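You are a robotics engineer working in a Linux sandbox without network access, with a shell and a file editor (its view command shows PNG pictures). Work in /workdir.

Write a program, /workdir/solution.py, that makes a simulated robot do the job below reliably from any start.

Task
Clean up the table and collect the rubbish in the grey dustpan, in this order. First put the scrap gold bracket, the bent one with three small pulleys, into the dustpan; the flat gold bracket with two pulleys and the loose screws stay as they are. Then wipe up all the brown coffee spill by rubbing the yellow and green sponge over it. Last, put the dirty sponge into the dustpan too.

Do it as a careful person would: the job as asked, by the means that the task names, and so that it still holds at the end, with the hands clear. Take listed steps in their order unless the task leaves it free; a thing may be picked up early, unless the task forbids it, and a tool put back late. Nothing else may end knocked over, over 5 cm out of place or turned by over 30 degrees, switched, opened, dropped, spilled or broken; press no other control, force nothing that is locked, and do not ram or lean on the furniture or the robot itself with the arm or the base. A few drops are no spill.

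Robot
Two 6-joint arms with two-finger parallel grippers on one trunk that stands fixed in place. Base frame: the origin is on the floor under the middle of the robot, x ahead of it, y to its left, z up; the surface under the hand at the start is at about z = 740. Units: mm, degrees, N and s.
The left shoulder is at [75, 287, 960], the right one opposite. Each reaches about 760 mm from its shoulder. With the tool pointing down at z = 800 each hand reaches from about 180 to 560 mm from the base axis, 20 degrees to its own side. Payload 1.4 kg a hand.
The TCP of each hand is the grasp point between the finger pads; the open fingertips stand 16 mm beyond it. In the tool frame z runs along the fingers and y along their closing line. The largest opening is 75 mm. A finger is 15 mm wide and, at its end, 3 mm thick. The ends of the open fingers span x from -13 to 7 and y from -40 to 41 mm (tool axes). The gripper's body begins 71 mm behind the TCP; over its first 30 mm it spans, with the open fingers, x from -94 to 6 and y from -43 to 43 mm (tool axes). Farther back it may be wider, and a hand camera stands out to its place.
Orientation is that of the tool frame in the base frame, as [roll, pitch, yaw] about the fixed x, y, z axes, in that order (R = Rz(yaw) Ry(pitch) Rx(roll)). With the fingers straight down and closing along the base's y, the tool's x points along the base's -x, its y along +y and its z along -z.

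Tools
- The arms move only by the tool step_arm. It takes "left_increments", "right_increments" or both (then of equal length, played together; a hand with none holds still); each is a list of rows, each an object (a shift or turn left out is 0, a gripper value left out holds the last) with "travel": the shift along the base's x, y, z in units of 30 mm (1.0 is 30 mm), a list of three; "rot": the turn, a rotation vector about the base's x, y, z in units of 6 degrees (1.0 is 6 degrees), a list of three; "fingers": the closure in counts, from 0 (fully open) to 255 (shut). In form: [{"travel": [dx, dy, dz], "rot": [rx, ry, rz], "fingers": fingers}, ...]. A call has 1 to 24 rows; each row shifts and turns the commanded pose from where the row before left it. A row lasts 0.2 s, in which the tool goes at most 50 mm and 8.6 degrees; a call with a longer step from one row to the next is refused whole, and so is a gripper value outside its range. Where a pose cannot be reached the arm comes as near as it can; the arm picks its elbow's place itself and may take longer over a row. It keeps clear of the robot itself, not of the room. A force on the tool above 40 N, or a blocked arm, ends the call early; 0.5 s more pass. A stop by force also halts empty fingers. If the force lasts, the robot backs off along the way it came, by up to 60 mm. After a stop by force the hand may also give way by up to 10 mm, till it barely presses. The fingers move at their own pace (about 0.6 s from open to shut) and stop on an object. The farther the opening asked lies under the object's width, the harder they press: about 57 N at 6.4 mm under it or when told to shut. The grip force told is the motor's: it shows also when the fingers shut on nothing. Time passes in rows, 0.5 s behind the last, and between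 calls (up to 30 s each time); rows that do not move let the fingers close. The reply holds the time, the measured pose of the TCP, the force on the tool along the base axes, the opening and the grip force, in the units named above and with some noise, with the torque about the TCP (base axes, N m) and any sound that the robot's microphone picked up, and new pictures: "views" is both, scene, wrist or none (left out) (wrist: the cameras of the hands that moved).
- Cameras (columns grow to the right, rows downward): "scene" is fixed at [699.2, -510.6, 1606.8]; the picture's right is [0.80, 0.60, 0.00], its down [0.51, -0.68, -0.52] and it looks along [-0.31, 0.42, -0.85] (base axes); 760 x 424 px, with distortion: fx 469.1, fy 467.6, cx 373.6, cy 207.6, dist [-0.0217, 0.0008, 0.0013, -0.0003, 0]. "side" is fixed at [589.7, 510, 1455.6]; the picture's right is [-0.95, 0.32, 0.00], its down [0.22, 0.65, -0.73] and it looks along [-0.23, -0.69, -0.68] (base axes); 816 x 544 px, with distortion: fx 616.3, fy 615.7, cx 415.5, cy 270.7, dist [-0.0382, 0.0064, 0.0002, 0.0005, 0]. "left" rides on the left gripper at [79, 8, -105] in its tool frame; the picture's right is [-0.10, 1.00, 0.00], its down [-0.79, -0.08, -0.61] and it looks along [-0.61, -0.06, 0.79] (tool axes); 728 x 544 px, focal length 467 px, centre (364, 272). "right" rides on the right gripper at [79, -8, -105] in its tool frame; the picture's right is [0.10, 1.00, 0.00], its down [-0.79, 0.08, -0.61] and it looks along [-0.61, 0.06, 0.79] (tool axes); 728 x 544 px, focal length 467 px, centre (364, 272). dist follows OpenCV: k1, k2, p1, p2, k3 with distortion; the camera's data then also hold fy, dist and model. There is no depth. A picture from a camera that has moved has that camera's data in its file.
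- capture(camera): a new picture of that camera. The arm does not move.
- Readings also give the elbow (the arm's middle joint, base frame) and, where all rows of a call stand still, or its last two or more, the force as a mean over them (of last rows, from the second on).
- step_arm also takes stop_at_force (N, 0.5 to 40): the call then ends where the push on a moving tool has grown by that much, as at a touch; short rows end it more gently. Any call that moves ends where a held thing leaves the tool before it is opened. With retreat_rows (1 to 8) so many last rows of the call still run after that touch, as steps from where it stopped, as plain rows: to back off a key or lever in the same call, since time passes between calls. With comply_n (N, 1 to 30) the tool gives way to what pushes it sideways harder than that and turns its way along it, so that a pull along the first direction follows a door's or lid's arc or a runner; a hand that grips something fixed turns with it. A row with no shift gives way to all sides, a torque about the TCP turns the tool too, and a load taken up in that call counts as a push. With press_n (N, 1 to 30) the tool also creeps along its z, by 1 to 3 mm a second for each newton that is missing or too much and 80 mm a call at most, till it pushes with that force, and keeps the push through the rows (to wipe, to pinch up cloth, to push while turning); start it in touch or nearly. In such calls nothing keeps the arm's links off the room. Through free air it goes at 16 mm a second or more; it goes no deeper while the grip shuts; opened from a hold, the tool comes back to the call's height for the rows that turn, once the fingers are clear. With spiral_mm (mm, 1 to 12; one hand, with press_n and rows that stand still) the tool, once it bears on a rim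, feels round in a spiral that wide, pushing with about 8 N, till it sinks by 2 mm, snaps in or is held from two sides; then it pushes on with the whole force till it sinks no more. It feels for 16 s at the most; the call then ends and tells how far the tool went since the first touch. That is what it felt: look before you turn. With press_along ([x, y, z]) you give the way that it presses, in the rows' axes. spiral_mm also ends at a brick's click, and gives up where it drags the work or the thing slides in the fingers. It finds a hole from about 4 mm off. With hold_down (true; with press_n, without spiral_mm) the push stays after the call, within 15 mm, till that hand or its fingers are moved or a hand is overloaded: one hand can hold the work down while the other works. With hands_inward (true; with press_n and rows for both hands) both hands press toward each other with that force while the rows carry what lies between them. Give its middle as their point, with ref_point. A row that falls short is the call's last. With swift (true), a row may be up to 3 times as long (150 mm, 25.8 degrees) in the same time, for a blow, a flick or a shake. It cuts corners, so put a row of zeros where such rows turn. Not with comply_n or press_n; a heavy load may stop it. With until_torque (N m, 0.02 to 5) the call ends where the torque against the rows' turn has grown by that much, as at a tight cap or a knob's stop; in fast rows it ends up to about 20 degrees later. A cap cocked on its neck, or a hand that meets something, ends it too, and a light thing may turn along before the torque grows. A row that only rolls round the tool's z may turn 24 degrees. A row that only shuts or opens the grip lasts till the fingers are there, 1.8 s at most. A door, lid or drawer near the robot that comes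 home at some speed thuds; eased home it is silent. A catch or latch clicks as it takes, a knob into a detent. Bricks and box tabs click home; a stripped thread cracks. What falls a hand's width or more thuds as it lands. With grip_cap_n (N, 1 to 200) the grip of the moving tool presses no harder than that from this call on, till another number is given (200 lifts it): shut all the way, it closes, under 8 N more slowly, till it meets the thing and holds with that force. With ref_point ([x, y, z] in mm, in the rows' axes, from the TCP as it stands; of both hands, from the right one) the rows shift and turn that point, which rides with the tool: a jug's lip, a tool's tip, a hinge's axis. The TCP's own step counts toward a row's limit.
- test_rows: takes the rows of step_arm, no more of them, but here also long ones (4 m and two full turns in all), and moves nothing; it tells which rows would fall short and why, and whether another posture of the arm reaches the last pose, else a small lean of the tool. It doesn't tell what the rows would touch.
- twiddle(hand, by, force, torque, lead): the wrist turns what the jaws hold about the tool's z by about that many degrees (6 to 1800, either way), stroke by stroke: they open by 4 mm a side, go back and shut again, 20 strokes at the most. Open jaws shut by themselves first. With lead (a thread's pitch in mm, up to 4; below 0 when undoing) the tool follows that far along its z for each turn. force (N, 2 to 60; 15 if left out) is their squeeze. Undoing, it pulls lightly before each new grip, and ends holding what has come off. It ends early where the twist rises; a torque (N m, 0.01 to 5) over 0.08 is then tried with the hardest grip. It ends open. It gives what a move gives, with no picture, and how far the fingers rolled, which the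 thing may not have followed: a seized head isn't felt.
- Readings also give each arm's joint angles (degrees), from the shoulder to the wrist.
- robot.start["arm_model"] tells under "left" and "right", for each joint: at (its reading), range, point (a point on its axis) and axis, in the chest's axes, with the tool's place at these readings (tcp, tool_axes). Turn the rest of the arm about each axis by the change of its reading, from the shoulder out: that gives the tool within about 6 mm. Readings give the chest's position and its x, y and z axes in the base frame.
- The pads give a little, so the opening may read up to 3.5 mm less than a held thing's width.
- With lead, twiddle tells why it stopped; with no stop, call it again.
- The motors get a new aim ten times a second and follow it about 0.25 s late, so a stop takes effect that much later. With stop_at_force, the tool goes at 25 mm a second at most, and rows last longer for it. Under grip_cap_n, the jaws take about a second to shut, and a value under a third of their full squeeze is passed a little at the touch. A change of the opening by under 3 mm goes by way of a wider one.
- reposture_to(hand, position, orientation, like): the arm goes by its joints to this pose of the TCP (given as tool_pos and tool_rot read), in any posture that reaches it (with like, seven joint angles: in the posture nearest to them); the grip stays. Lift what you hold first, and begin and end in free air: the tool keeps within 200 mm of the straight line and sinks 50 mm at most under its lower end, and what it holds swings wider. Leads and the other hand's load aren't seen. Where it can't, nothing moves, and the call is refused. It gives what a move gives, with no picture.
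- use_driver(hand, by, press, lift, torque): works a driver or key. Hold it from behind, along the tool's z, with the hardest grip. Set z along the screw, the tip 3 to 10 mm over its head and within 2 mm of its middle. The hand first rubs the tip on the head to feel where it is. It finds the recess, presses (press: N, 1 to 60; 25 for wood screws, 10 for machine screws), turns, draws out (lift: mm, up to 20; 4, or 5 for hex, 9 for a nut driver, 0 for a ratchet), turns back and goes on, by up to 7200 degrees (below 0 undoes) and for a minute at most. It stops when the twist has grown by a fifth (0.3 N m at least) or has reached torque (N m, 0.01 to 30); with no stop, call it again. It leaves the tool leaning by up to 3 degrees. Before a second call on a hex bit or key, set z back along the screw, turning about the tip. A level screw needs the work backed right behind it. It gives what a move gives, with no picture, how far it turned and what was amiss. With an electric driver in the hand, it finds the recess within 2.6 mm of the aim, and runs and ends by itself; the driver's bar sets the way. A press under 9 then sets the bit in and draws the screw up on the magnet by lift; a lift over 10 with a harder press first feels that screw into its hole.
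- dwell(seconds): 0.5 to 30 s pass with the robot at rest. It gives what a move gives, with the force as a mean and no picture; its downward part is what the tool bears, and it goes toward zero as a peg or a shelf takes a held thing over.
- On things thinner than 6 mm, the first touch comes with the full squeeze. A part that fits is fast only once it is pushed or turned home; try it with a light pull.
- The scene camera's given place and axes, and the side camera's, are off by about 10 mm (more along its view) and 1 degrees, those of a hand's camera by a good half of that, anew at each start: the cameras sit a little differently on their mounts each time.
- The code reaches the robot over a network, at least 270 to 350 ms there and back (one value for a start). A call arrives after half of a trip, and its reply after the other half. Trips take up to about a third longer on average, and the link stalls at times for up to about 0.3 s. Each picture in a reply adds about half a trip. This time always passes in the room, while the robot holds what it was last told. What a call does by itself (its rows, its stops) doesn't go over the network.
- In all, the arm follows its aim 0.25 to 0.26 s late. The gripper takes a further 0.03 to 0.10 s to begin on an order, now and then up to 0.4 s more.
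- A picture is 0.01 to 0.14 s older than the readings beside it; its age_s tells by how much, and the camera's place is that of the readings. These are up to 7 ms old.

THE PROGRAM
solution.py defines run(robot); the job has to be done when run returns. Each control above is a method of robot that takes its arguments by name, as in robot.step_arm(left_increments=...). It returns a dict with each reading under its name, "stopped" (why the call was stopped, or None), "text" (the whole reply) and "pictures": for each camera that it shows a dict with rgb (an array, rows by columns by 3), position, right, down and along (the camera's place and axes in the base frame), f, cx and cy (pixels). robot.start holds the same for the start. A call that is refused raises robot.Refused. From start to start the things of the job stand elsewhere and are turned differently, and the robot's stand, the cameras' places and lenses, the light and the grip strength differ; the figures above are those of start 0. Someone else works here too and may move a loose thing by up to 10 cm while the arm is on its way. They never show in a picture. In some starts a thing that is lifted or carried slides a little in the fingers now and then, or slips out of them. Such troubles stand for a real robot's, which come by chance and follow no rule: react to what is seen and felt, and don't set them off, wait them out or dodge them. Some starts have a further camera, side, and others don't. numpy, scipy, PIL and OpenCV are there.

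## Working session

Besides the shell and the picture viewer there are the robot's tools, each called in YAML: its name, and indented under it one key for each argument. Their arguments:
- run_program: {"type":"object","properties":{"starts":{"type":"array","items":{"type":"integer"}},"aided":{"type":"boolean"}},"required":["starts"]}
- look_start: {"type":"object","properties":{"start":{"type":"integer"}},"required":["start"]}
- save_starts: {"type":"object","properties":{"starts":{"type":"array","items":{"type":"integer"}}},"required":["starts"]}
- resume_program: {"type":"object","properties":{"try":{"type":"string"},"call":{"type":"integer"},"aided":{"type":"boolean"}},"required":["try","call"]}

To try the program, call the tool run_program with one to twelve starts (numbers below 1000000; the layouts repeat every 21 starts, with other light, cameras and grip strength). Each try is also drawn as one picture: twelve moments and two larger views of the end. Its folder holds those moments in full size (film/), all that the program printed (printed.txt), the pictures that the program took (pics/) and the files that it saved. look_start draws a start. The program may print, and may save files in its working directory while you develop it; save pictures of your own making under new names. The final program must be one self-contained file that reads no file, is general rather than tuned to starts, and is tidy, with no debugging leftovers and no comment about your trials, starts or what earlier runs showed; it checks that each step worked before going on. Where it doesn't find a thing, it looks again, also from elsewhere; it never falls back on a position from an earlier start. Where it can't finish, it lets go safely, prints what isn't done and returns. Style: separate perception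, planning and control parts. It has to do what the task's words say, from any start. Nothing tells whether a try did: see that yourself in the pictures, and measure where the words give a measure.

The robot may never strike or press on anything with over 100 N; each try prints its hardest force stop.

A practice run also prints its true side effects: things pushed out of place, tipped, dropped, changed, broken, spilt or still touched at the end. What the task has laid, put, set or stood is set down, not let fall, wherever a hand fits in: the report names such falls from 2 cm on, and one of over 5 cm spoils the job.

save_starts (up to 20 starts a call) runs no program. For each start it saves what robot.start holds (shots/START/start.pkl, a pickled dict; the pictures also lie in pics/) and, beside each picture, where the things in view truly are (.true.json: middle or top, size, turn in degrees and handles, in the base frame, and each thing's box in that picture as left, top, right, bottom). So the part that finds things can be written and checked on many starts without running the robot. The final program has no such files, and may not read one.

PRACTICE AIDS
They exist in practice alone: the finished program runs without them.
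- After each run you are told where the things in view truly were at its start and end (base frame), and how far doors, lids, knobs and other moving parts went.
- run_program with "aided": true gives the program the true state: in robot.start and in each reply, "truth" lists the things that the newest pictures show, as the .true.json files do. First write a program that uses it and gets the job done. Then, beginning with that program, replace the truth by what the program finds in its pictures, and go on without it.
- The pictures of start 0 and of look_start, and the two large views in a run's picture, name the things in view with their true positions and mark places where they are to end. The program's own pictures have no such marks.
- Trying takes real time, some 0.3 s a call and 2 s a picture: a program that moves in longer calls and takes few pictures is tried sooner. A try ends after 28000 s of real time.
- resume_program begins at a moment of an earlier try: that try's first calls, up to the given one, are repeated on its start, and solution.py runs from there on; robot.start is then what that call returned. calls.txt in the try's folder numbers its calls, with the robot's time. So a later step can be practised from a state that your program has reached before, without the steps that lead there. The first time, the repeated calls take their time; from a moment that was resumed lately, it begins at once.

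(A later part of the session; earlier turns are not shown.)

run_program:
  starts: [57,58,59,60,61,62]

```text
start 57: the program ran to its end; ended at 461 s after 272 calls; force stops 0; side effects: none; picture: runs/023_start57/film.png
truly, at the start (base frame, mm): three pulley bracket middle [568.0, -143.0, 753.0], turned -123.0 degrees; dustpan middle [373.0, -339.0, 772.0], turned 98.0 degrees; sponge middle [480.0, 141.0, 756.0]; dial cord pulley middle [570.0, 122.0, 749.0], turned to -0.0 degrees (shut 0.0, open 360.0); two pulley bracket middle [580.0, 110.0, 746.0], turned -90.0 degrees; dial pointer carriage middle [588.0, 79.0, 747.0], turned -86.0 degrees; dial cord pulley middle [600.0, 101.0, 749.0], turned to -0.0 degrees (shut 0.0, open 360.0); 12.8 mm crowned washer middle [611.0, 48.0, 740.0], turned -73.0 degrees; snapped dial cord middle [597.0, -46.0, 751.0]; pulled tuning knob middle [580.0, -600.0, 749.0], turned -90.0 degrees; 12.8 mm crowned washer middle [614.0, -4.0, 740.0], turned -56.0 degrees; dial cord pulley middle [563.0, -136.0, 756.0], turned to -0.0 degrees (shut 0.0, open 360.0); dial cord spring middle [614.0, -27.0, 742.0], turned -19.0 degrees; pulled tone knob middle [565.0, -655.0, 749.0], turned -10.0 degrees; 12.4 mm flat washer middle [633.0, 43.0, 740.0], turned -90.0 degrees
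truly, at the end (base frame, mm): three pulley bracket middle [412.0, -288.0, 757.0], turned -123.0 degrees; dustpan middle [373.0, -339.0, 772.0], turned 98.0 degrees; sponge middle [334.0, -301.0, 760.0]; dial cord pulley middle [407.0, -281.0, 760.0], turned to 56.5 degrees (shut 0.0, open 360.0); dial cord pulley middle [425.0, -271.0, 748.0], turned to -0.4 degrees (shut 0.0, open 360.0); cross screwdriver middle [555.0, 360.0, 755.0], turned -82.0 degrees; sorting tray middle [578.0, -335.0, 750.0], turned -90.0 degrees; parts scale tare button middle [364.0, 645.0, 759.0], slid to -0.0 (shut 0.0, open 2.0); dial cord pulley middle [570.0, 122.0, 749.0], turned to -0.0 degrees (shut 0.0, open 360.0); pliers middle [622.0, 403.0, 748.0], turned 105.0 degrees; receiver power button middle [652.0, 455.0, 790.0], slid to -0.0 (shut 0.0, open 2.0); two pulley bracket middle [580.0, 110.0, 746.0], turned -90.0 degrees; receiver band knob middle [688.0, 346.0, 790.0], turned to 0.0 degrees (shut 0.0, open 120.0); 5 mm pan head screw middle [554.0, 59.0, 742.0], turned -162.0 degrees; 7 mm pan head screw middle [549.0, 53.0, 742.0], turned 179.0 degrees
truly, parts that move: dial cord pulley turns from 0 (shut) to 360 (open) degrees: -0 at the start, -0 to -0 on the way, -0 at the end; dial cord pulley turns from 0 (shut) to 360 (open) degrees: -0 at the start, -0 to -0 on the way, -0 at the end; dial cord pulley turns from 0 (shut) to 360 (open) degrees: -0 at the start, -0 to -0 on the way, -0 at the end; dial cord pulley turns from 0 (shut) to 360 (open) degrees: 0 at the start, 0 to 0 on the way, 0 at the end; dial cord pulley turns from 0 (shut) to 360 (open) degrees: -0 at the start, -0 to 56.5 on the way, 56.5 at the end; parts scale tare button slides from 0 (shut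) to 2 (open) mm: -0 at the start, -0 to -0 on the way, -0 at the end; receiver power button slides from 0 (shut) to 2 (open) mm: -0 at the start, -0 to -0 on the way, -0 at the end; receiver band knob turns from 0 (shut) to 120 (open) degrees: 0 at the start, 0 to 0 on the way, 0 at the end
TROUBLE the right arm did not get where it was sent
TROUBLE the right arm did not get where it was sent
Done: the bracket and the sponge lie in the dustpan and the coffee is wiped up.

start 58: the program ran to its end; ended at 322 s after 199 calls; force stops 0; side effects: none; picture: runs/023_start58/film.png
truly, at the start (base frame, mm): three pulley bracket middle [615.0, -150.0, 753.0], turned 36.0 degrees; dustpan middle [445.0, -232.0, 772.0], turned -90.0 degrees; sponge middle [450.0, 152.0, 756.0]; dial cord pulley middle [597.0, -161.0, 744.0], turned to 0.0 degrees (shut 0.0, open 360.0); dial cord pulley middle [617.0, -159.0, 756.0], turned to -0.0 degrees (shut 0.0, open 360.0); dial cord pulley middle [620.0, 122.0, 749.0], turned to -0.0 degrees (shut 0.0, open 360.0); two pulley bracket middle [629.0, 110.0, 746.0], turned -90.0 degrees
truly, at the end (base frame, mm): three pulley bracket middle [389.0, -272.0, 757.0], turned 78.0 degrees; dustpan middle [445.0, -232.0, 772.0], turned -90.0 degrees; sponge middle [493.0, -259.0, 760.0]; dial cord pulley middle [396.0, -276.0, 760.0], turned to 809.8 degrees (shut 0.0, open 360.0); dial cord pulley middle [383.0, -292.0, 748.0], turned to -0.7 degrees (shut 0.0, open 360.0); dial cord pulley middle [386.0, -277.0, 751.0], turned to 0.6 degrees (shut 0.0, open 360.0); sorting tray middle [628.0, -335.0, 750.0], turned -90.0 degrees
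truly, parts that move: dial cord pulley turns from 0 (shut) to 360 (open) degrees: 0 at the start, 0 to 0 on the way, 0 at the end; dial cord pulley turns from 0 (shut) to 360 (open) degrees: -0 at the start, -0 to -0 on the way, -0 at the end; dial cord pulley turns from 0 (shut) to 360 (open) degrees: -0 at the start, -0 to -0 on the way, -0 at the end; dial cord pulley turns from 0 (shut) to 360 (open) degrees: -0 at the start, -0 to -0 on the way, -0 at the end; dial cord pulley turns from 0 (shut) to 360 (open) degrees: -0 at the start, -0 to 809.8 on the way, 809.8 at the end; dial cord pulley turns from 0 (shut) to 360 (open) degrees: -0 at the start, -0 to -0 on the way, -0 at the end; dial cord pulley turns from 0 (shut) to 360 (open) degrees: 859.3 at the start, 859.3 to 859.3 on the way, 859.3 at the end; dial cord pulley turns from 0 (shut) to 360 (open) degrees: 0.5 at the start, 0.5 to 0.5 on the way, 0.5 at the end
Done: the bracket and the sponge lie in the dustpan and the coffee is wiped up.

start 59: the program ran to its end; ended at 158 s after 79 calls; force stops 0; side effects: dust sponge was laid on the spill, not wiped over it; picture: runs/023_start59/film.png
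truly, at the start (base frame, mm): three pulley bracket middle [621.0, -182.0, 753.0], turned 11.0 degrees; dustpan middle [445.0, -232.0, 772.0], turned -90.0 degrees; sponge middle [380.0, 150.0, 756.0]; dial cord pulley middle [599.0, -185.0, 744.0], turned to 0.0 degrees (shut 0.0, open 360.0); dial cord pulley middle [620.0, -191.0, 756.0], turned to -0.0 degrees (shut 0.0, open 360.0); dial cord pulley middle [615.0, -182.0, 747.0], turned to -0.0 degrees (shut 0.0, open 360.0); dial cord pulley middle [620.0, 122.0, 749.0], turned to -0.0 degrees (shut 0.0, open 360.0); snapped dial cord middle [647.0, -46.0, 751.0]; split washer middle [629.0, -16.0, 740.0], turned -28.0 degrees; two pulley bracket middle [630.0, 110.0, 746.0], turned -90.0 degrees; sorting tray middle [628.0, -335.0, 750.0], turned -90.0 degrees
truly, at the end (base frame, mm): three pulley bracket middle [625.0, -182.0, 753.0], turned 14.0 degrees; dustpan middle [452.0, -121.0, 772.0], turned -86.0 degrees; sponge middle [380.0, 150.0, 756.0]; cross screwdriver middle [605.0, 360.0, 755.0], turned -82.0 degrees; parts scale tare button middle [414.0, 645.0, 759.0], slid to -0.0 (shut 0.0, open 2.0); dial cord pulley middle [604.0, -186.0, 744.0], turned to 56.6 degrees (shut 0.0, open 360.0); sorting tray middle [636.0, -334.0, 750.0], turned -94.0 degrees; dial cord pulley middle [624.0, -191.0, 756.0], turned to -0.0 degrees (shut 0.0, open 360.0)
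truly, parts that move: dial cord pulley turns from 0 (shut) to 360 (open) degrees: 0 at the start, 0 to 0 on the way, 0 at the end; dial cord pulley turns from 0 (shut) to 360 (open) degrees: -0 at the start, -0 to -0 on the way, -0 at the end; dial cord pulley turns from 0 (shut) to 360 (open) degrees: -0 at the start, -0 to -0 on the way, -0 at the end; dial cord pulley turns from 0 (shut) to 360 (open) degrees: -0 at the start, -0 to -0 on the way, -0 at the end; dial cord pulley turns from 0 (shut) to 360 (open) degrees: -0 at the start, -0 to -0 on the way, -0 at the end; dial cord pulley turns from 0 (shut) to 360 (open) degrees: -0 at the start, -0 to -0 on the way, -0 at the end; parts scale tare button slides from 0 (shut) to 2 (open) mm: -0 at the start, -0 to -0 on the way, -0 at the end; dial cord pulley turns from 0 (shut) to 360 (open) degrees: 5.2 at the start, 5.2 to 5.2 on the way, 5.2 at the end
TROUBLE the bracket is no longer where it was seen
PAN DOUBT
TROUBLE the bracket is no longer where it was seen
TROUBLE the bracket is no longer where it was seen
TROUBLE the bracket is no longer where it was seen
TROUBLE the bracket is no longer where it was seen
TROUBLE the bracket is no longer where it was seen
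Not done: put the bent bracket into the dustpan; wipe up the coffee; put the sponge into the dustpan (the bracket is no longer where it was seen).
FINAL STAINS 1752

start 60: the program ran to its end; ended at 308 s after 185 calls; force stops 0; side effects: none; picture: runs/023_start60/film.png
truly, at the start (base frame, mm): three pulley bracket middle [693.0, -156.0, 753.0], turned -35.0 degrees; dustpan middle [445.0, -232.0, 772.0], turned -90.0 degrees; sponge middle [374.0, 170.0, 756.0]; dial cord pulley middle [620.0, 122.0, 749.0], turned to -0.0 degrees (shut 0.0, open 360.0); snapped dial cord middle [647.0, -46.0, 751.0]; two pulley bracket middle [630.0, 110.0, 746.0], turned -90.0 degrees; dial pointer carriage middle [638.0, 79.0, 747.0], turned -86.0 degrees
truly, at the end (base frame, mm): three pulley bracket middle [397.0, -286.0, 757.0], turned -64.0 degrees; dustpan middle [448.0, -233.0, 772.0], turned -90.0 degrees; sponge middle [491.0, -276.0, 760.0]; dial cord pulley middle [389.0, -286.0, 760.0], turned to -0.3 degrees (shut 0.0, open 360.0); dial cord pulley middle [396.0, -280.0, 751.0], turned to -0.1 degrees (shut 0.0, open 360.0); dial cord pulley middle [389.0, -265.0, 748.0], turned to 0.0 degrees (shut 0.0, open 360.0); cross screwdriver middle [605.0, 360.0, 755.0], turned -82.0 degrees; parts scale tare button middle [414.0, 645.0, 759.0], slid to -0.0 (shut 0.0, open 2.0); sorting tray middle [628.0, -335.0, 750.0], turned -90.0 degrees
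truly, parts that move: dial cord pulley turns from 0 (shut) to 360 (open) degrees: -0 at the start, -0.3 to -0 on the way, -0.3 at the end; dial cord pulley turns from 0 (shut) to 360 (open) degrees: -0 at the start, -0 to -0 on the way, -0 at the end; dial cord pulley turns from 0 (shut) to 360 (open) degrees: -0 at the start, -0 to -0 on the way, -0 at the end; dial cord pulley turns from 0 (shut) to 360 (open) degrees: 0 at the start, 0 to 0 on the way, 0 at the end; dial cord pulley turns from 0 (shut) to 360 (open) degrees: -0 at the start, -0 to -0 on the way, -0 at the end; parts scale tare button slides from 0 (shut) to 2 (open) mm: -0 at the start, -0 to -0 on the way, -0 at the end; dial cord pulley turns from 0 (shut) to 360 (open) degrees: -0 at the start, -0 to -0 on the way, -0 at the end; dial cord pulley turns from 0 (shut) to 360 (open) degrees: -0 at the start, -0.1 to -0 on the way, -0.1 at the end
Done: the bracket and the sponge lie in the dustpan and the coffee is wiped up.

start 61: the program ran to its end; ended at 287 s after 178 calls; force stops 0; side effects: dustpan was pushed out of place; picture: runs/023_start61/film.png
truly, at the start (base frame, mm): three pulley bracket middle [602.0, -179.0, 753.0], turned 77.0 degrees; dustpan middle [395.0, -232.0, 772.0], turned -90.0 degrees; sponge middle [346.0, 137.0, 756.0]; dial cord pulley middle [570.0, 122.0, 749.0], turned to -0.0 degrees (shut 0.0, open 360.0); 13 mm flat washer middle [573.0, 29.0, 740.0], turned -39.0 degrees; two pulley bracket middle [580.0, 110.0, 746.0], turned -90.0 degrees; dial pointer carriage middle [588.0, 79.0, 747.0], turned -86.0 degrees; split washer middle [579.0, -16.0, 740.0], turned -28.0 degrees; dial cord pulley middle [596.0, -200.0,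 744.0], turned to 0.0 degrees (shut 0.0, open 360.0); dial cord pulley middle [609.0, -184.0, 756.0], turned to -0.0 degrees (shut 0.0, open 360.0); dial cord pulley middle [600.0, 101.0, 749.0], turned to -0.0 degrees (shut 0.0, open 360.0); snapped dial cord middle [597.0, -46.0, 751.0]; 12.8 mm crowned washer middle [611.0, 48.0, 740.0], turned -73.0 degrees; sorting tray middle [578.0, -335.0, 750.0], turned -90.0 degrees; 12.8 mm crowned washer middle [614.0, -4.0, 740.0], turned -56.0 degrees; dial cord spring middle [614.0, -27.0, 742.0], turned -19.0 degrees
truly, at the end (base frame, mm): three pulley bracket middle [443.0, -335.0, 756.0], turned 62.0 degrees; dustpan middle [372.0, -311.0, 772.0], turned -83.0 degrees; sponge middle [407.0, -383.0, 760.0]; dial cord pulley middle [439.0, -337.0, 764.0], turned to 70.0 degrees (shut 0.0, open 360.0); dial cord pulley middle [441.0, -358.0, 753.0], turned to 5.3 degrees (shut 0.0, open 360.0); dial cord pulley middle [446.0, -343.0, 754.0], turned to 0.1 degrees (shut 0.0, open 360.0); cross screwdriver middle [555.0, 360.0, 755.0], turned -82.0 degrees; sorting tray middle [578.0, -335.0, 750.0], turned -90.0 degrees; dial cord pulley middle [570.0, 122.0, 749.0], turned to -0.0 degrees (shut 0.0, open 360.0); two pulley bracket middle [580.0, 110.0, 746.0], turned -90.0 degrees; 5 mm pan head screw middle [554.0, 59.0, 742.0], turned -162.0 degrees; 7 mm pan head screw middle [549.0, 53.0, 742.0], turned 179.0 degrees; dial cord pulley middle [600.0, 101.0, 749.0], turned to -0.0 degrees (shut 0.0, open 360.0); 8 mm pan head screw middle [556.0, 53.0, 746.0], turned 52.0 degrees; 5 mm pan head screw middle [572.0, 67.0, 742.0], turned 88.0 degrees; dial pointer carriage middle [588.0, 79.0, 747.0], turned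 -86.0 degrees
truly, parts that move: dial cord pulley turns from 0 (shut) to 360 (open) degrees: -0 at the start, -0 to -0 on the way, -0 at the end; dial cord pulley turns from 0 (shut) to 360 (open) degrees: 0 at the start, 0 to 0 on the way, 0 at the end; dial cord pulley turns from 0 (shut) to 360 (open) degrees: -0 at the start, -0 to -0 on the way, -0 at the end; dial cord pulley turns from 0 (shut) to 360 (open) degrees: -0 at the start, -0 to -0 on the way, -0 at the end; dial cord pulley turns from 0 (shut) to 360 (open) degrees: -0 at the start, -0 to -0 on the way, -0 at the end; receiver power button slides from 0 (shut) to 2 (open) mm: -0 at the start, -0 to -0 on the way, -0 at the end; dial cord pulley turns from 0 (shut) to 360 (open) degrees: -0 at the start, -0 to -0 on the way, -0 at the end; dial cord pulley turns from 0 (shut) to 360 (open) degrees: 17 at the start, 17 to 17 on the way, 17 at the end
PAN DOUBT
PAN DOUBT
Done: the bracket and the sponge lie in the dustpan and the coffee is wiped up.

start 62: the program ran to its end; ended at 316 s after 187 calls; force stops 0; side effects: none; picture: runs/023_start62/film.png
truly, at the start (base frame, mm): three pulley bracket middle [660.0, -177.0, 753.0], turned 29.0 degrees; dustpan middle [426.0, -257.0, 772.0], turned -83.0 degrees; sponge middle [484.0, 272.0, 756.0]; dial cord pulley middle [640.0, -186.0, 744.0], turned to 0.0 degrees (shut 0.0, open 360.0); snapped dial cord middle [647.0, -46.0, 751.0]; dial cord pulley middle [661.0, -186.0, 756.0], turned to -0.0 degrees (shut 0.0, open 360.0); dial cord pulley middle [620.0, 122.0, 749.0], turned to -0.0 degrees (shut 0.0, open 360.0); dial cord spring middle [664.0, -27.0, 742.0], turned -19.0 degrees; two pulley bracket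 middle [630.0, 110.0, 746.0], turned -90.0 degrees
truly, at the end (base frame, mm): three pulley bracket middle [477.0, -296.0, 757.0], turned 50.0 degrees; dustpan middle [426.0, -257.0, 772.0], turned -83.0 degrees; sponge middle [389.0, -306.0, 760.0]; dial cord pulley middle [462.0, -311.0, 748.0], turned to -3.9 degrees (shut 0.0, open 360.0); dial cord pulley middle [481.0, -303.0, 760.0], turned to 394.5 degrees (shut 0.0, open 360.0); dial cord pulley middle [472.0, -299.0, 751.0], turned to -0.3 degrees (shut 0.0, open 360.0); cross screwdriver middle [605.0, 360.0, 755.0], turned -82.0 degrees; parts scale tare button middle [414.0, 645.0, 759.0], slid to -0.0 (shut 0.0, open 2.0); sorting tray middle [628.0, -335.0, 750.0], turned -90.0 degrees
truly, parts that move: dial cord pulley turns from 0 (shut) to 360 (open) degrees: 0 at the start, 0 to 0 on the way, 0 at the end; dial cord pulley turns from 0 (shut) to 360 (open) degrees: -0 at the start, -0 to -0 on the way, -0 at the end; dial cord pulley turns from 0 (shut) to 360 (open) degrees: -0 at the start, -0 to -0 on the way, -0 at the end; dial cord pulley turns from 0 (shut) to 360 (open) degrees: -0 at the start, -0 to -0 on the way, -0 at the end; dial cord pulley turns from 0 (shut) to 360 (open) degrees: -0 at the start, -0 to 394.5 on the way, 394.5 at the end; parts scale tare button slides from 0 (shut) to 2 (open) mm: -0 at the start, -0 to -0 on the way, -0 at the end; dial cord pulley turns from 0 (shut) to 360 (open) degrees: -0 at the start, -0 to -0 on the way, -0 at the end; dial cord pulley turns from 0 (shut) to 360 (open) degrees: 395.8 at the start, 395.8 to 395.8 on the way, 395.8 at the end
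Done: the bracket and the sponge lie in the dustpan and the coffee is wiped up.
```

```bash
cd /workdir/dev; ls; wc -l p*.py; cat p0.py
```

```text
b1.py
b2.py
b3.py
bak
base.py
bs.sh
build.sh
c1.py
c2.py
c3.py
camerr.py
dbg.py
e1.py
e2.py
e3.py
e4.py
e5.py
e6.py
ed.py
lib.py
mk.sh
mm.py
mock.py
mont.py
nt.sh
overview.py
p0.py
p1.py
p2.py
p3.py
pan.py
pics
s1.py
sp.py
t.py
t2.py
t3.py
t4.py
t5.py
t6.py
t7.py
tr.sh
trace.txt
v1.py
v2.py
v3.py
  282 p0.py
  418 p1.py
  302 p2.py
  603 p3.py
   33 pan.py
 1638 total
"""Cleans up a workbench with a two-armed robot.

The bent three-pulley bracket goes into the dustpan, the coffee is rubbed up with the sponge, and
the sponge follows the bracket. Units are mm, degrees and N, in the robot's base frame.
"""
from contextlib import suppress
from dataclasses import dataclass, replace
from typing import Callable

import cv2
import numpy as np
from scipy.ndimage import maximum_filter1d
from scipy.optimize import least_squares, minimize
from scipy.spatial.transform import Rotation

TABLE_Z = 740.0
WORK_LOW, WORK_HIGH = np.array([220.0, -640.0]), np.array([790.0, 520.0])
UP = np.array([0.0, 0.0, 1.0])
LEVEL = np.array([1.0, 1.0, 0.0])

# The arm's links, and places on the hand in tool axes.
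SHOULDER_OFFSET, UPPER_ARM, FOREARM, WRIST_LINK = 20.0, 264.0, 252.3, 74.0
FINGERS_DOWN = np.diag([-1.0, 1.0, -1.0])
WRIST = np.array([-44.3, 0.0, -166.0])
PAD_MIDDLE = np.array([-4.0, 0.0, 4.0])
# The edges of a finger's pad: outward normal and distance from the TCP.
PAD_EDGES = np.array([[1, 0, 0, 7.5], [0, 0, 1, 16], [-0.81, 0, 0.585, 19.1]])
OPEN_FINGERTIPS = np.array([[8.0, -40.0, 16.0], [8.0, 40.0, 16.0]])
FULL_OPENING = 75.0
# Cuts through a finger: z, least x, greatest x, thickness.
FINGER_CUTS = np.array([[-64, -92, 9, 28], [-46, -92, 9, 26], [-20, -38, 8, 15], [16, -12, 7, 3]])

SPONGE_SIZE = (94.0, 64.0, 32.0)
SPONGE_CORNER = 7.5
BRACKET_SIZE = (56.0, 28.0, 27.0)
# The bent bracket's outline is wider than this, the flat one's slimmer.
BENT_WIDTH = 21.0
# Its sheet metal as ranges of x, y and z: first the square tube at one end, then that tube's lug.
BRACKET_BOXES = (((0, 25), (3, 11.5), (0, 13.5)), ((24, 27), (4, 11), (13, 20)),
                 ((-11, -3), (3, 4), (0, 21)), ((-11, -3), (3, 11), (21, 22)),
                 ((-27, 0), (3, 4), (7, 14)), ((-26, -16), (-8, 3), (7, 8)),
                 ((-3, 8), (-13, 3), (12, 13)), ((-12, 0), (-2, 3), (1, 13)))
BRACKET_PULLEYS = ((-1, -9, 16), (-21, -5, 4))
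PULLEY_RADIUS, TUBE_WIDTH = 7.2, 8.5
# The tilts and rolls in which it can come to rest.
BRACKET_RESTS = ((0, 0), (0, -90), (8, 167), (10, 54))
CLUTTER_HEIGHT = 22.0

# The dustpan in its own axes: x runs from the handle to the lip, z up from the table.
PAN_FRONT, PAN_LIP, PAN_SLOPE, PAN_BACK, PAN_HANDLE = 171.0, 129.0, 8.0, -43.0, -171.0
PAN_HALF_WIDTH, PAN_HANDLE_HALF_WIDTH = 121.0, 12.0
PAN_FLOOR, PAN_WALL, PAN_HANDLE_BOTTOM, PAN_HANDLE_TOP = 3.0, 55.0, 41.0, 64.0

# Leaning fingers skid outward on the bench by this much times the sine of their lean.
SKID = 13.0
PINCH_STEP = 5.0
RANGE_DOUBT = 3.0
PULLEY_CLEARANCE = 4.0
HOVER_CLEARANCE = 20.0
TRAVEL_CLEARANCE = 25.0
WIPE_OVERLAP = 16.0
# How far under the table's surface the soft arm is aimed while it rubs.
WIPE_DEPTH = 12.0
GRIP_FORCE = 25.0
ROWS_PER_CALL = 24
ATTEMPTS = 8


# --------------------------------------------------------------------------------------------------
# Geometry
# --------------------------------------------------------------------------------------------------

def turn(axes, angles):
    """Rotation matrices for angles about moving axes, such as "ZXY"."""
    return Rotation.from_euler(axes, angles, degrees=True).as_matrix()


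def turn_by(vector):
    return Rotation.from_rotvec(vector, degrees=True).as_matrix()


def heading(yaw):
    return np.array([np.cos(np.radians(yaw)), np.sin(np.radians(yaw)), 0.0])


def apart(a, b):
    """The distance between places as seen from above."""
    return np.linalg.norm(np.asarray(a)[..., :2] - np.asarray(b)[..., :2], axis=-1)


def nearest(things, place):
    return min(things, key=lambda thing: apart(thing.centre, place), default=None)


def skew(a, b):
    """The signed angle between two lines, given by their directions."""
    return (a - b + 90) % 180 - 90


def at_height(point, z):
    return np.array([point[0], point[1], z], float)


def combinations(*values):
    return np.stack(np.meshgrid(*values, indexing="ij"), -1).reshape(-1, len(values)).astype(float)


def in_work_area(point):
    return bool(np.all(point[:2] > WORK_LOW) and np.all(point[:2] < WORK_HIGH))


def flat_area(points):
    return cv2.contourArea(np.float32(points[:, :2]))


def flat_hull(points):
    return points[cv2.convexHull(np.float32(points[:, :2]), returnPoints=False)[:, 0]]


class Grid:
    """A top-down raster of a part of the table: rows run along x, columns along y."""

    def __init__(self, low, high, cell):
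        self.low, self.cell = np.asarray(low, float), cell
        self.shape = tuple(np.ceil((high - self.low) / cell).astype(int))
        self.xy = self.low + cell * np.moveaxis(np.indices(self.shape), 0, -1)

    def points(self, z=TABLE_Z):
        return np.dstack([self.xy, np.full(self.shape, z)])

    def sample(self, layer, points):
        index = np.rint((points[..., :2] - self.low) / self.cell).astype(int)
        index = np.clip(index, 0, np.array(self.shape) - 1)
        return layer[index[..., 0], index[..., 1]]


BENCH = Grid(WORK_LOW, WORK_HIGH, 2.5)


@dataclass
class Pose:
    """A pose of the tool, or a stack of them."""

    position: np.ndarray
    rotation: np.ndarray

    def __getitem__(self, index):
        return Pose(self.position[index], self.rotation[index])

    def shifted(self, shift):
        return Pose(self.position + shift, self.rotation)

    def turned(self, rotation, about):
        return Pose(about + rotation @ (self.position - about), rotation @ self.rotation)

    def drawn_back(self, height):
        """Moved back along the fingers until it stands that much higher."""
        return self.shifted(self.rotation[..., 2] * height / self.rotation[..., 2:, 2])

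    def to_base(self, points):
        return self.position[..., None, :] + points @ np.swapaxes(self.rotation, -1, -2)

    def to_tool(self, points):
        return (points - self.position) @ self.rotation

    def pad_depth(self, points):
        """How far points lie within the outline of the finger pads; negative outside."""
        local = (points - self.position[..., None, :]) @ self.rotation
        return np.min(PAD_EDGES[:, 3] - local @ PAD_EDGES[:, :3].T, axis=-1)

    def tip_rise(self, travel):
        """How far the lower fingertip rises while slanted fingers close by that much."""
        return np.abs(self.rotation[..., 2:, 1]) * travel / 2 * UP

    def centring_shift(self, point):
        """The level shift that brings a point midway between the fingers."""
        closing = self.rotation[..., 1]
        beside = np.sum(closing * (point - self.position), axis=-1, keepdims=True)
        return closing * LEVEL * beside / (1 - closing[..., 2:] ** 2)

    def way_to(self, other):
        """The shift and the rotation vector that lead to another pose."""
        rotation = Rotation.from_matrix(other.rotation @ self.rotation.T)
        return other.position - self.position, rotation.as_rotvec(degrees=True)


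@dataclass
class Thing:
    """An upright box round something seen; yaw is the direction of its length.

    Where more is known of it, shape holds its convex parts in the box's axes.
    """

    centre: np.ndarray
    yaw: float
    size: tuple
    whole: bool = True
    shape: tuple = ()

    def parts(self):
        axes = turn("Z", self.yaw)
        return [self.centre + part @ axes.T for part in self.shape]

    def points(self, count=2):
        unit = combinations(*[np.linspace(-0.5, 0.5, count)] * 2, [-0.5, 0.5])
        return self.centre + (unit * self.size) @ turn("Z", self.yaw).T

    def inside(self, points):
        """How far places lie within its outline; negative outside."""
        local = (points - self.centre) @ turn("Z", self.yaw)
        return np.min(np.array(self.size[:2]) / 2 - np.abs(local[..., :2]), axis=-1)


@dataclass
class Spill:
    centre: np.ndarray
    outline: np.ndarray
    whole: bool


@dataclass
class Dustpan:
    origin: np.ndarray
    yaw: float

    def to_base(self, points):
        return self.origin + np.asarray(points, float) @ turn("Z", self.yaw).T

    def to_own(self, points):
        return (points - self.origin) @ turn("Z", self.yaw)

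    def holds(self, point):
        x, y, _ = self.to_own(point)
        return PAN_BACK < x < PAN_LIP and abs(y) < PAN_HALF_WIDTH

    def stands_like(self, other):
        return apart(self.parts()[0], other.parts()[0]).mean() < 20

    def parts(self):
        """The corners of its body, its handle and its lip."""
        sides = (-PAN_HALF_WIDTH, PAN_HALF_WIDTH)
        profile = ((PAN_FRONT, 0), (PAN_SLOPE, PAN_WALL), (PAN_BACK, PAN_WALL), (PAN_BACK, 0))
        body = [(x, y, z) for x, z in profile for y in sides]
        ends = ((PAN_BACK, PAN_HANDLE_BOTTOM + 7), (PAN_HANDLE, PAN_HANDLE_TOP - 7))
        handle = [(x, y * PAN_HANDLE_HALF_WIDTH, z + rise)
                  for x, z in ends for y, rise in ((-1, 0), (1, 0), (0, -7), (0, 7))]
        lip = [(x, y, 1) for x in (PAN_LIP, PAN_FRONT) for y in sides]
        return [self.to_base(part) for part in (body, handle, lip)]

    def heights(self, points, with_handle=True):
        """How far its walls and its handle rise over the table at these places."""
        own = self.to_own(points)
        x, y = own[..., 0], np.abs(own[..., 1])
        body = (x > PAN_BACK) & (x < PAN_FRONT) & (y < PAN_HALF_WIDTH)
        side = np.interp(x, [PAN_SLOPE, PAN_FRONT], [PAN_WALL, PAN_FLOOR])
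        handle = (x > PAN_HANDLE) & (x <= PAN_BACK) & (y < PAN_HANDLE_HALF_WIDTH) & with_handle
        parts = [handle, body & (x < PAN_BACK + 12), body & (y > PAN_HALF_WIDTH - 5), body]
        return np.select(parts, [PAN_HANDLE_TOP, PAN_WALL, side, PAN_FLOOR])


def finger_points(opening, side):
    """Points on the faces of one finger, in tool axes."""
    points = []
    for z in (16, 8, 0, -10, -20, -33, -46, -64):
        least, most, thickness = (np.interp(z, FINGER_CUTS[:, 0], cut) for cut in FINGER_CUTS.T[1:])
        across = np.linspace(least, most, 2 + int((most - least) / 14))
        points.append(combinations(across, side * (opening / 2 + np.array([0, thickness])), [z]))
    return np.vstack(points)


def hand_parts(opening):
    """Points on the two fingers, the gripper's body, the wrist and the camera, in tool axes."""
    body = combinations(np.linspace(-94, 8, 4), np.linspace(-66, 66, 5), [-62, -85])
    wrist = combinations([-85, -10], [-40, 40], [-85, -240])
    camera = np.vstack([combinations([72, 100], [-22, 0, 22], [-100, -128]), [[20, 0, -130]]])
    return [finger_points(opening, -1), finger_points(opening, 1), body, wrist, camera]


def hand_points(opening):
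    return np.vstack(hand_parts(opening))
```

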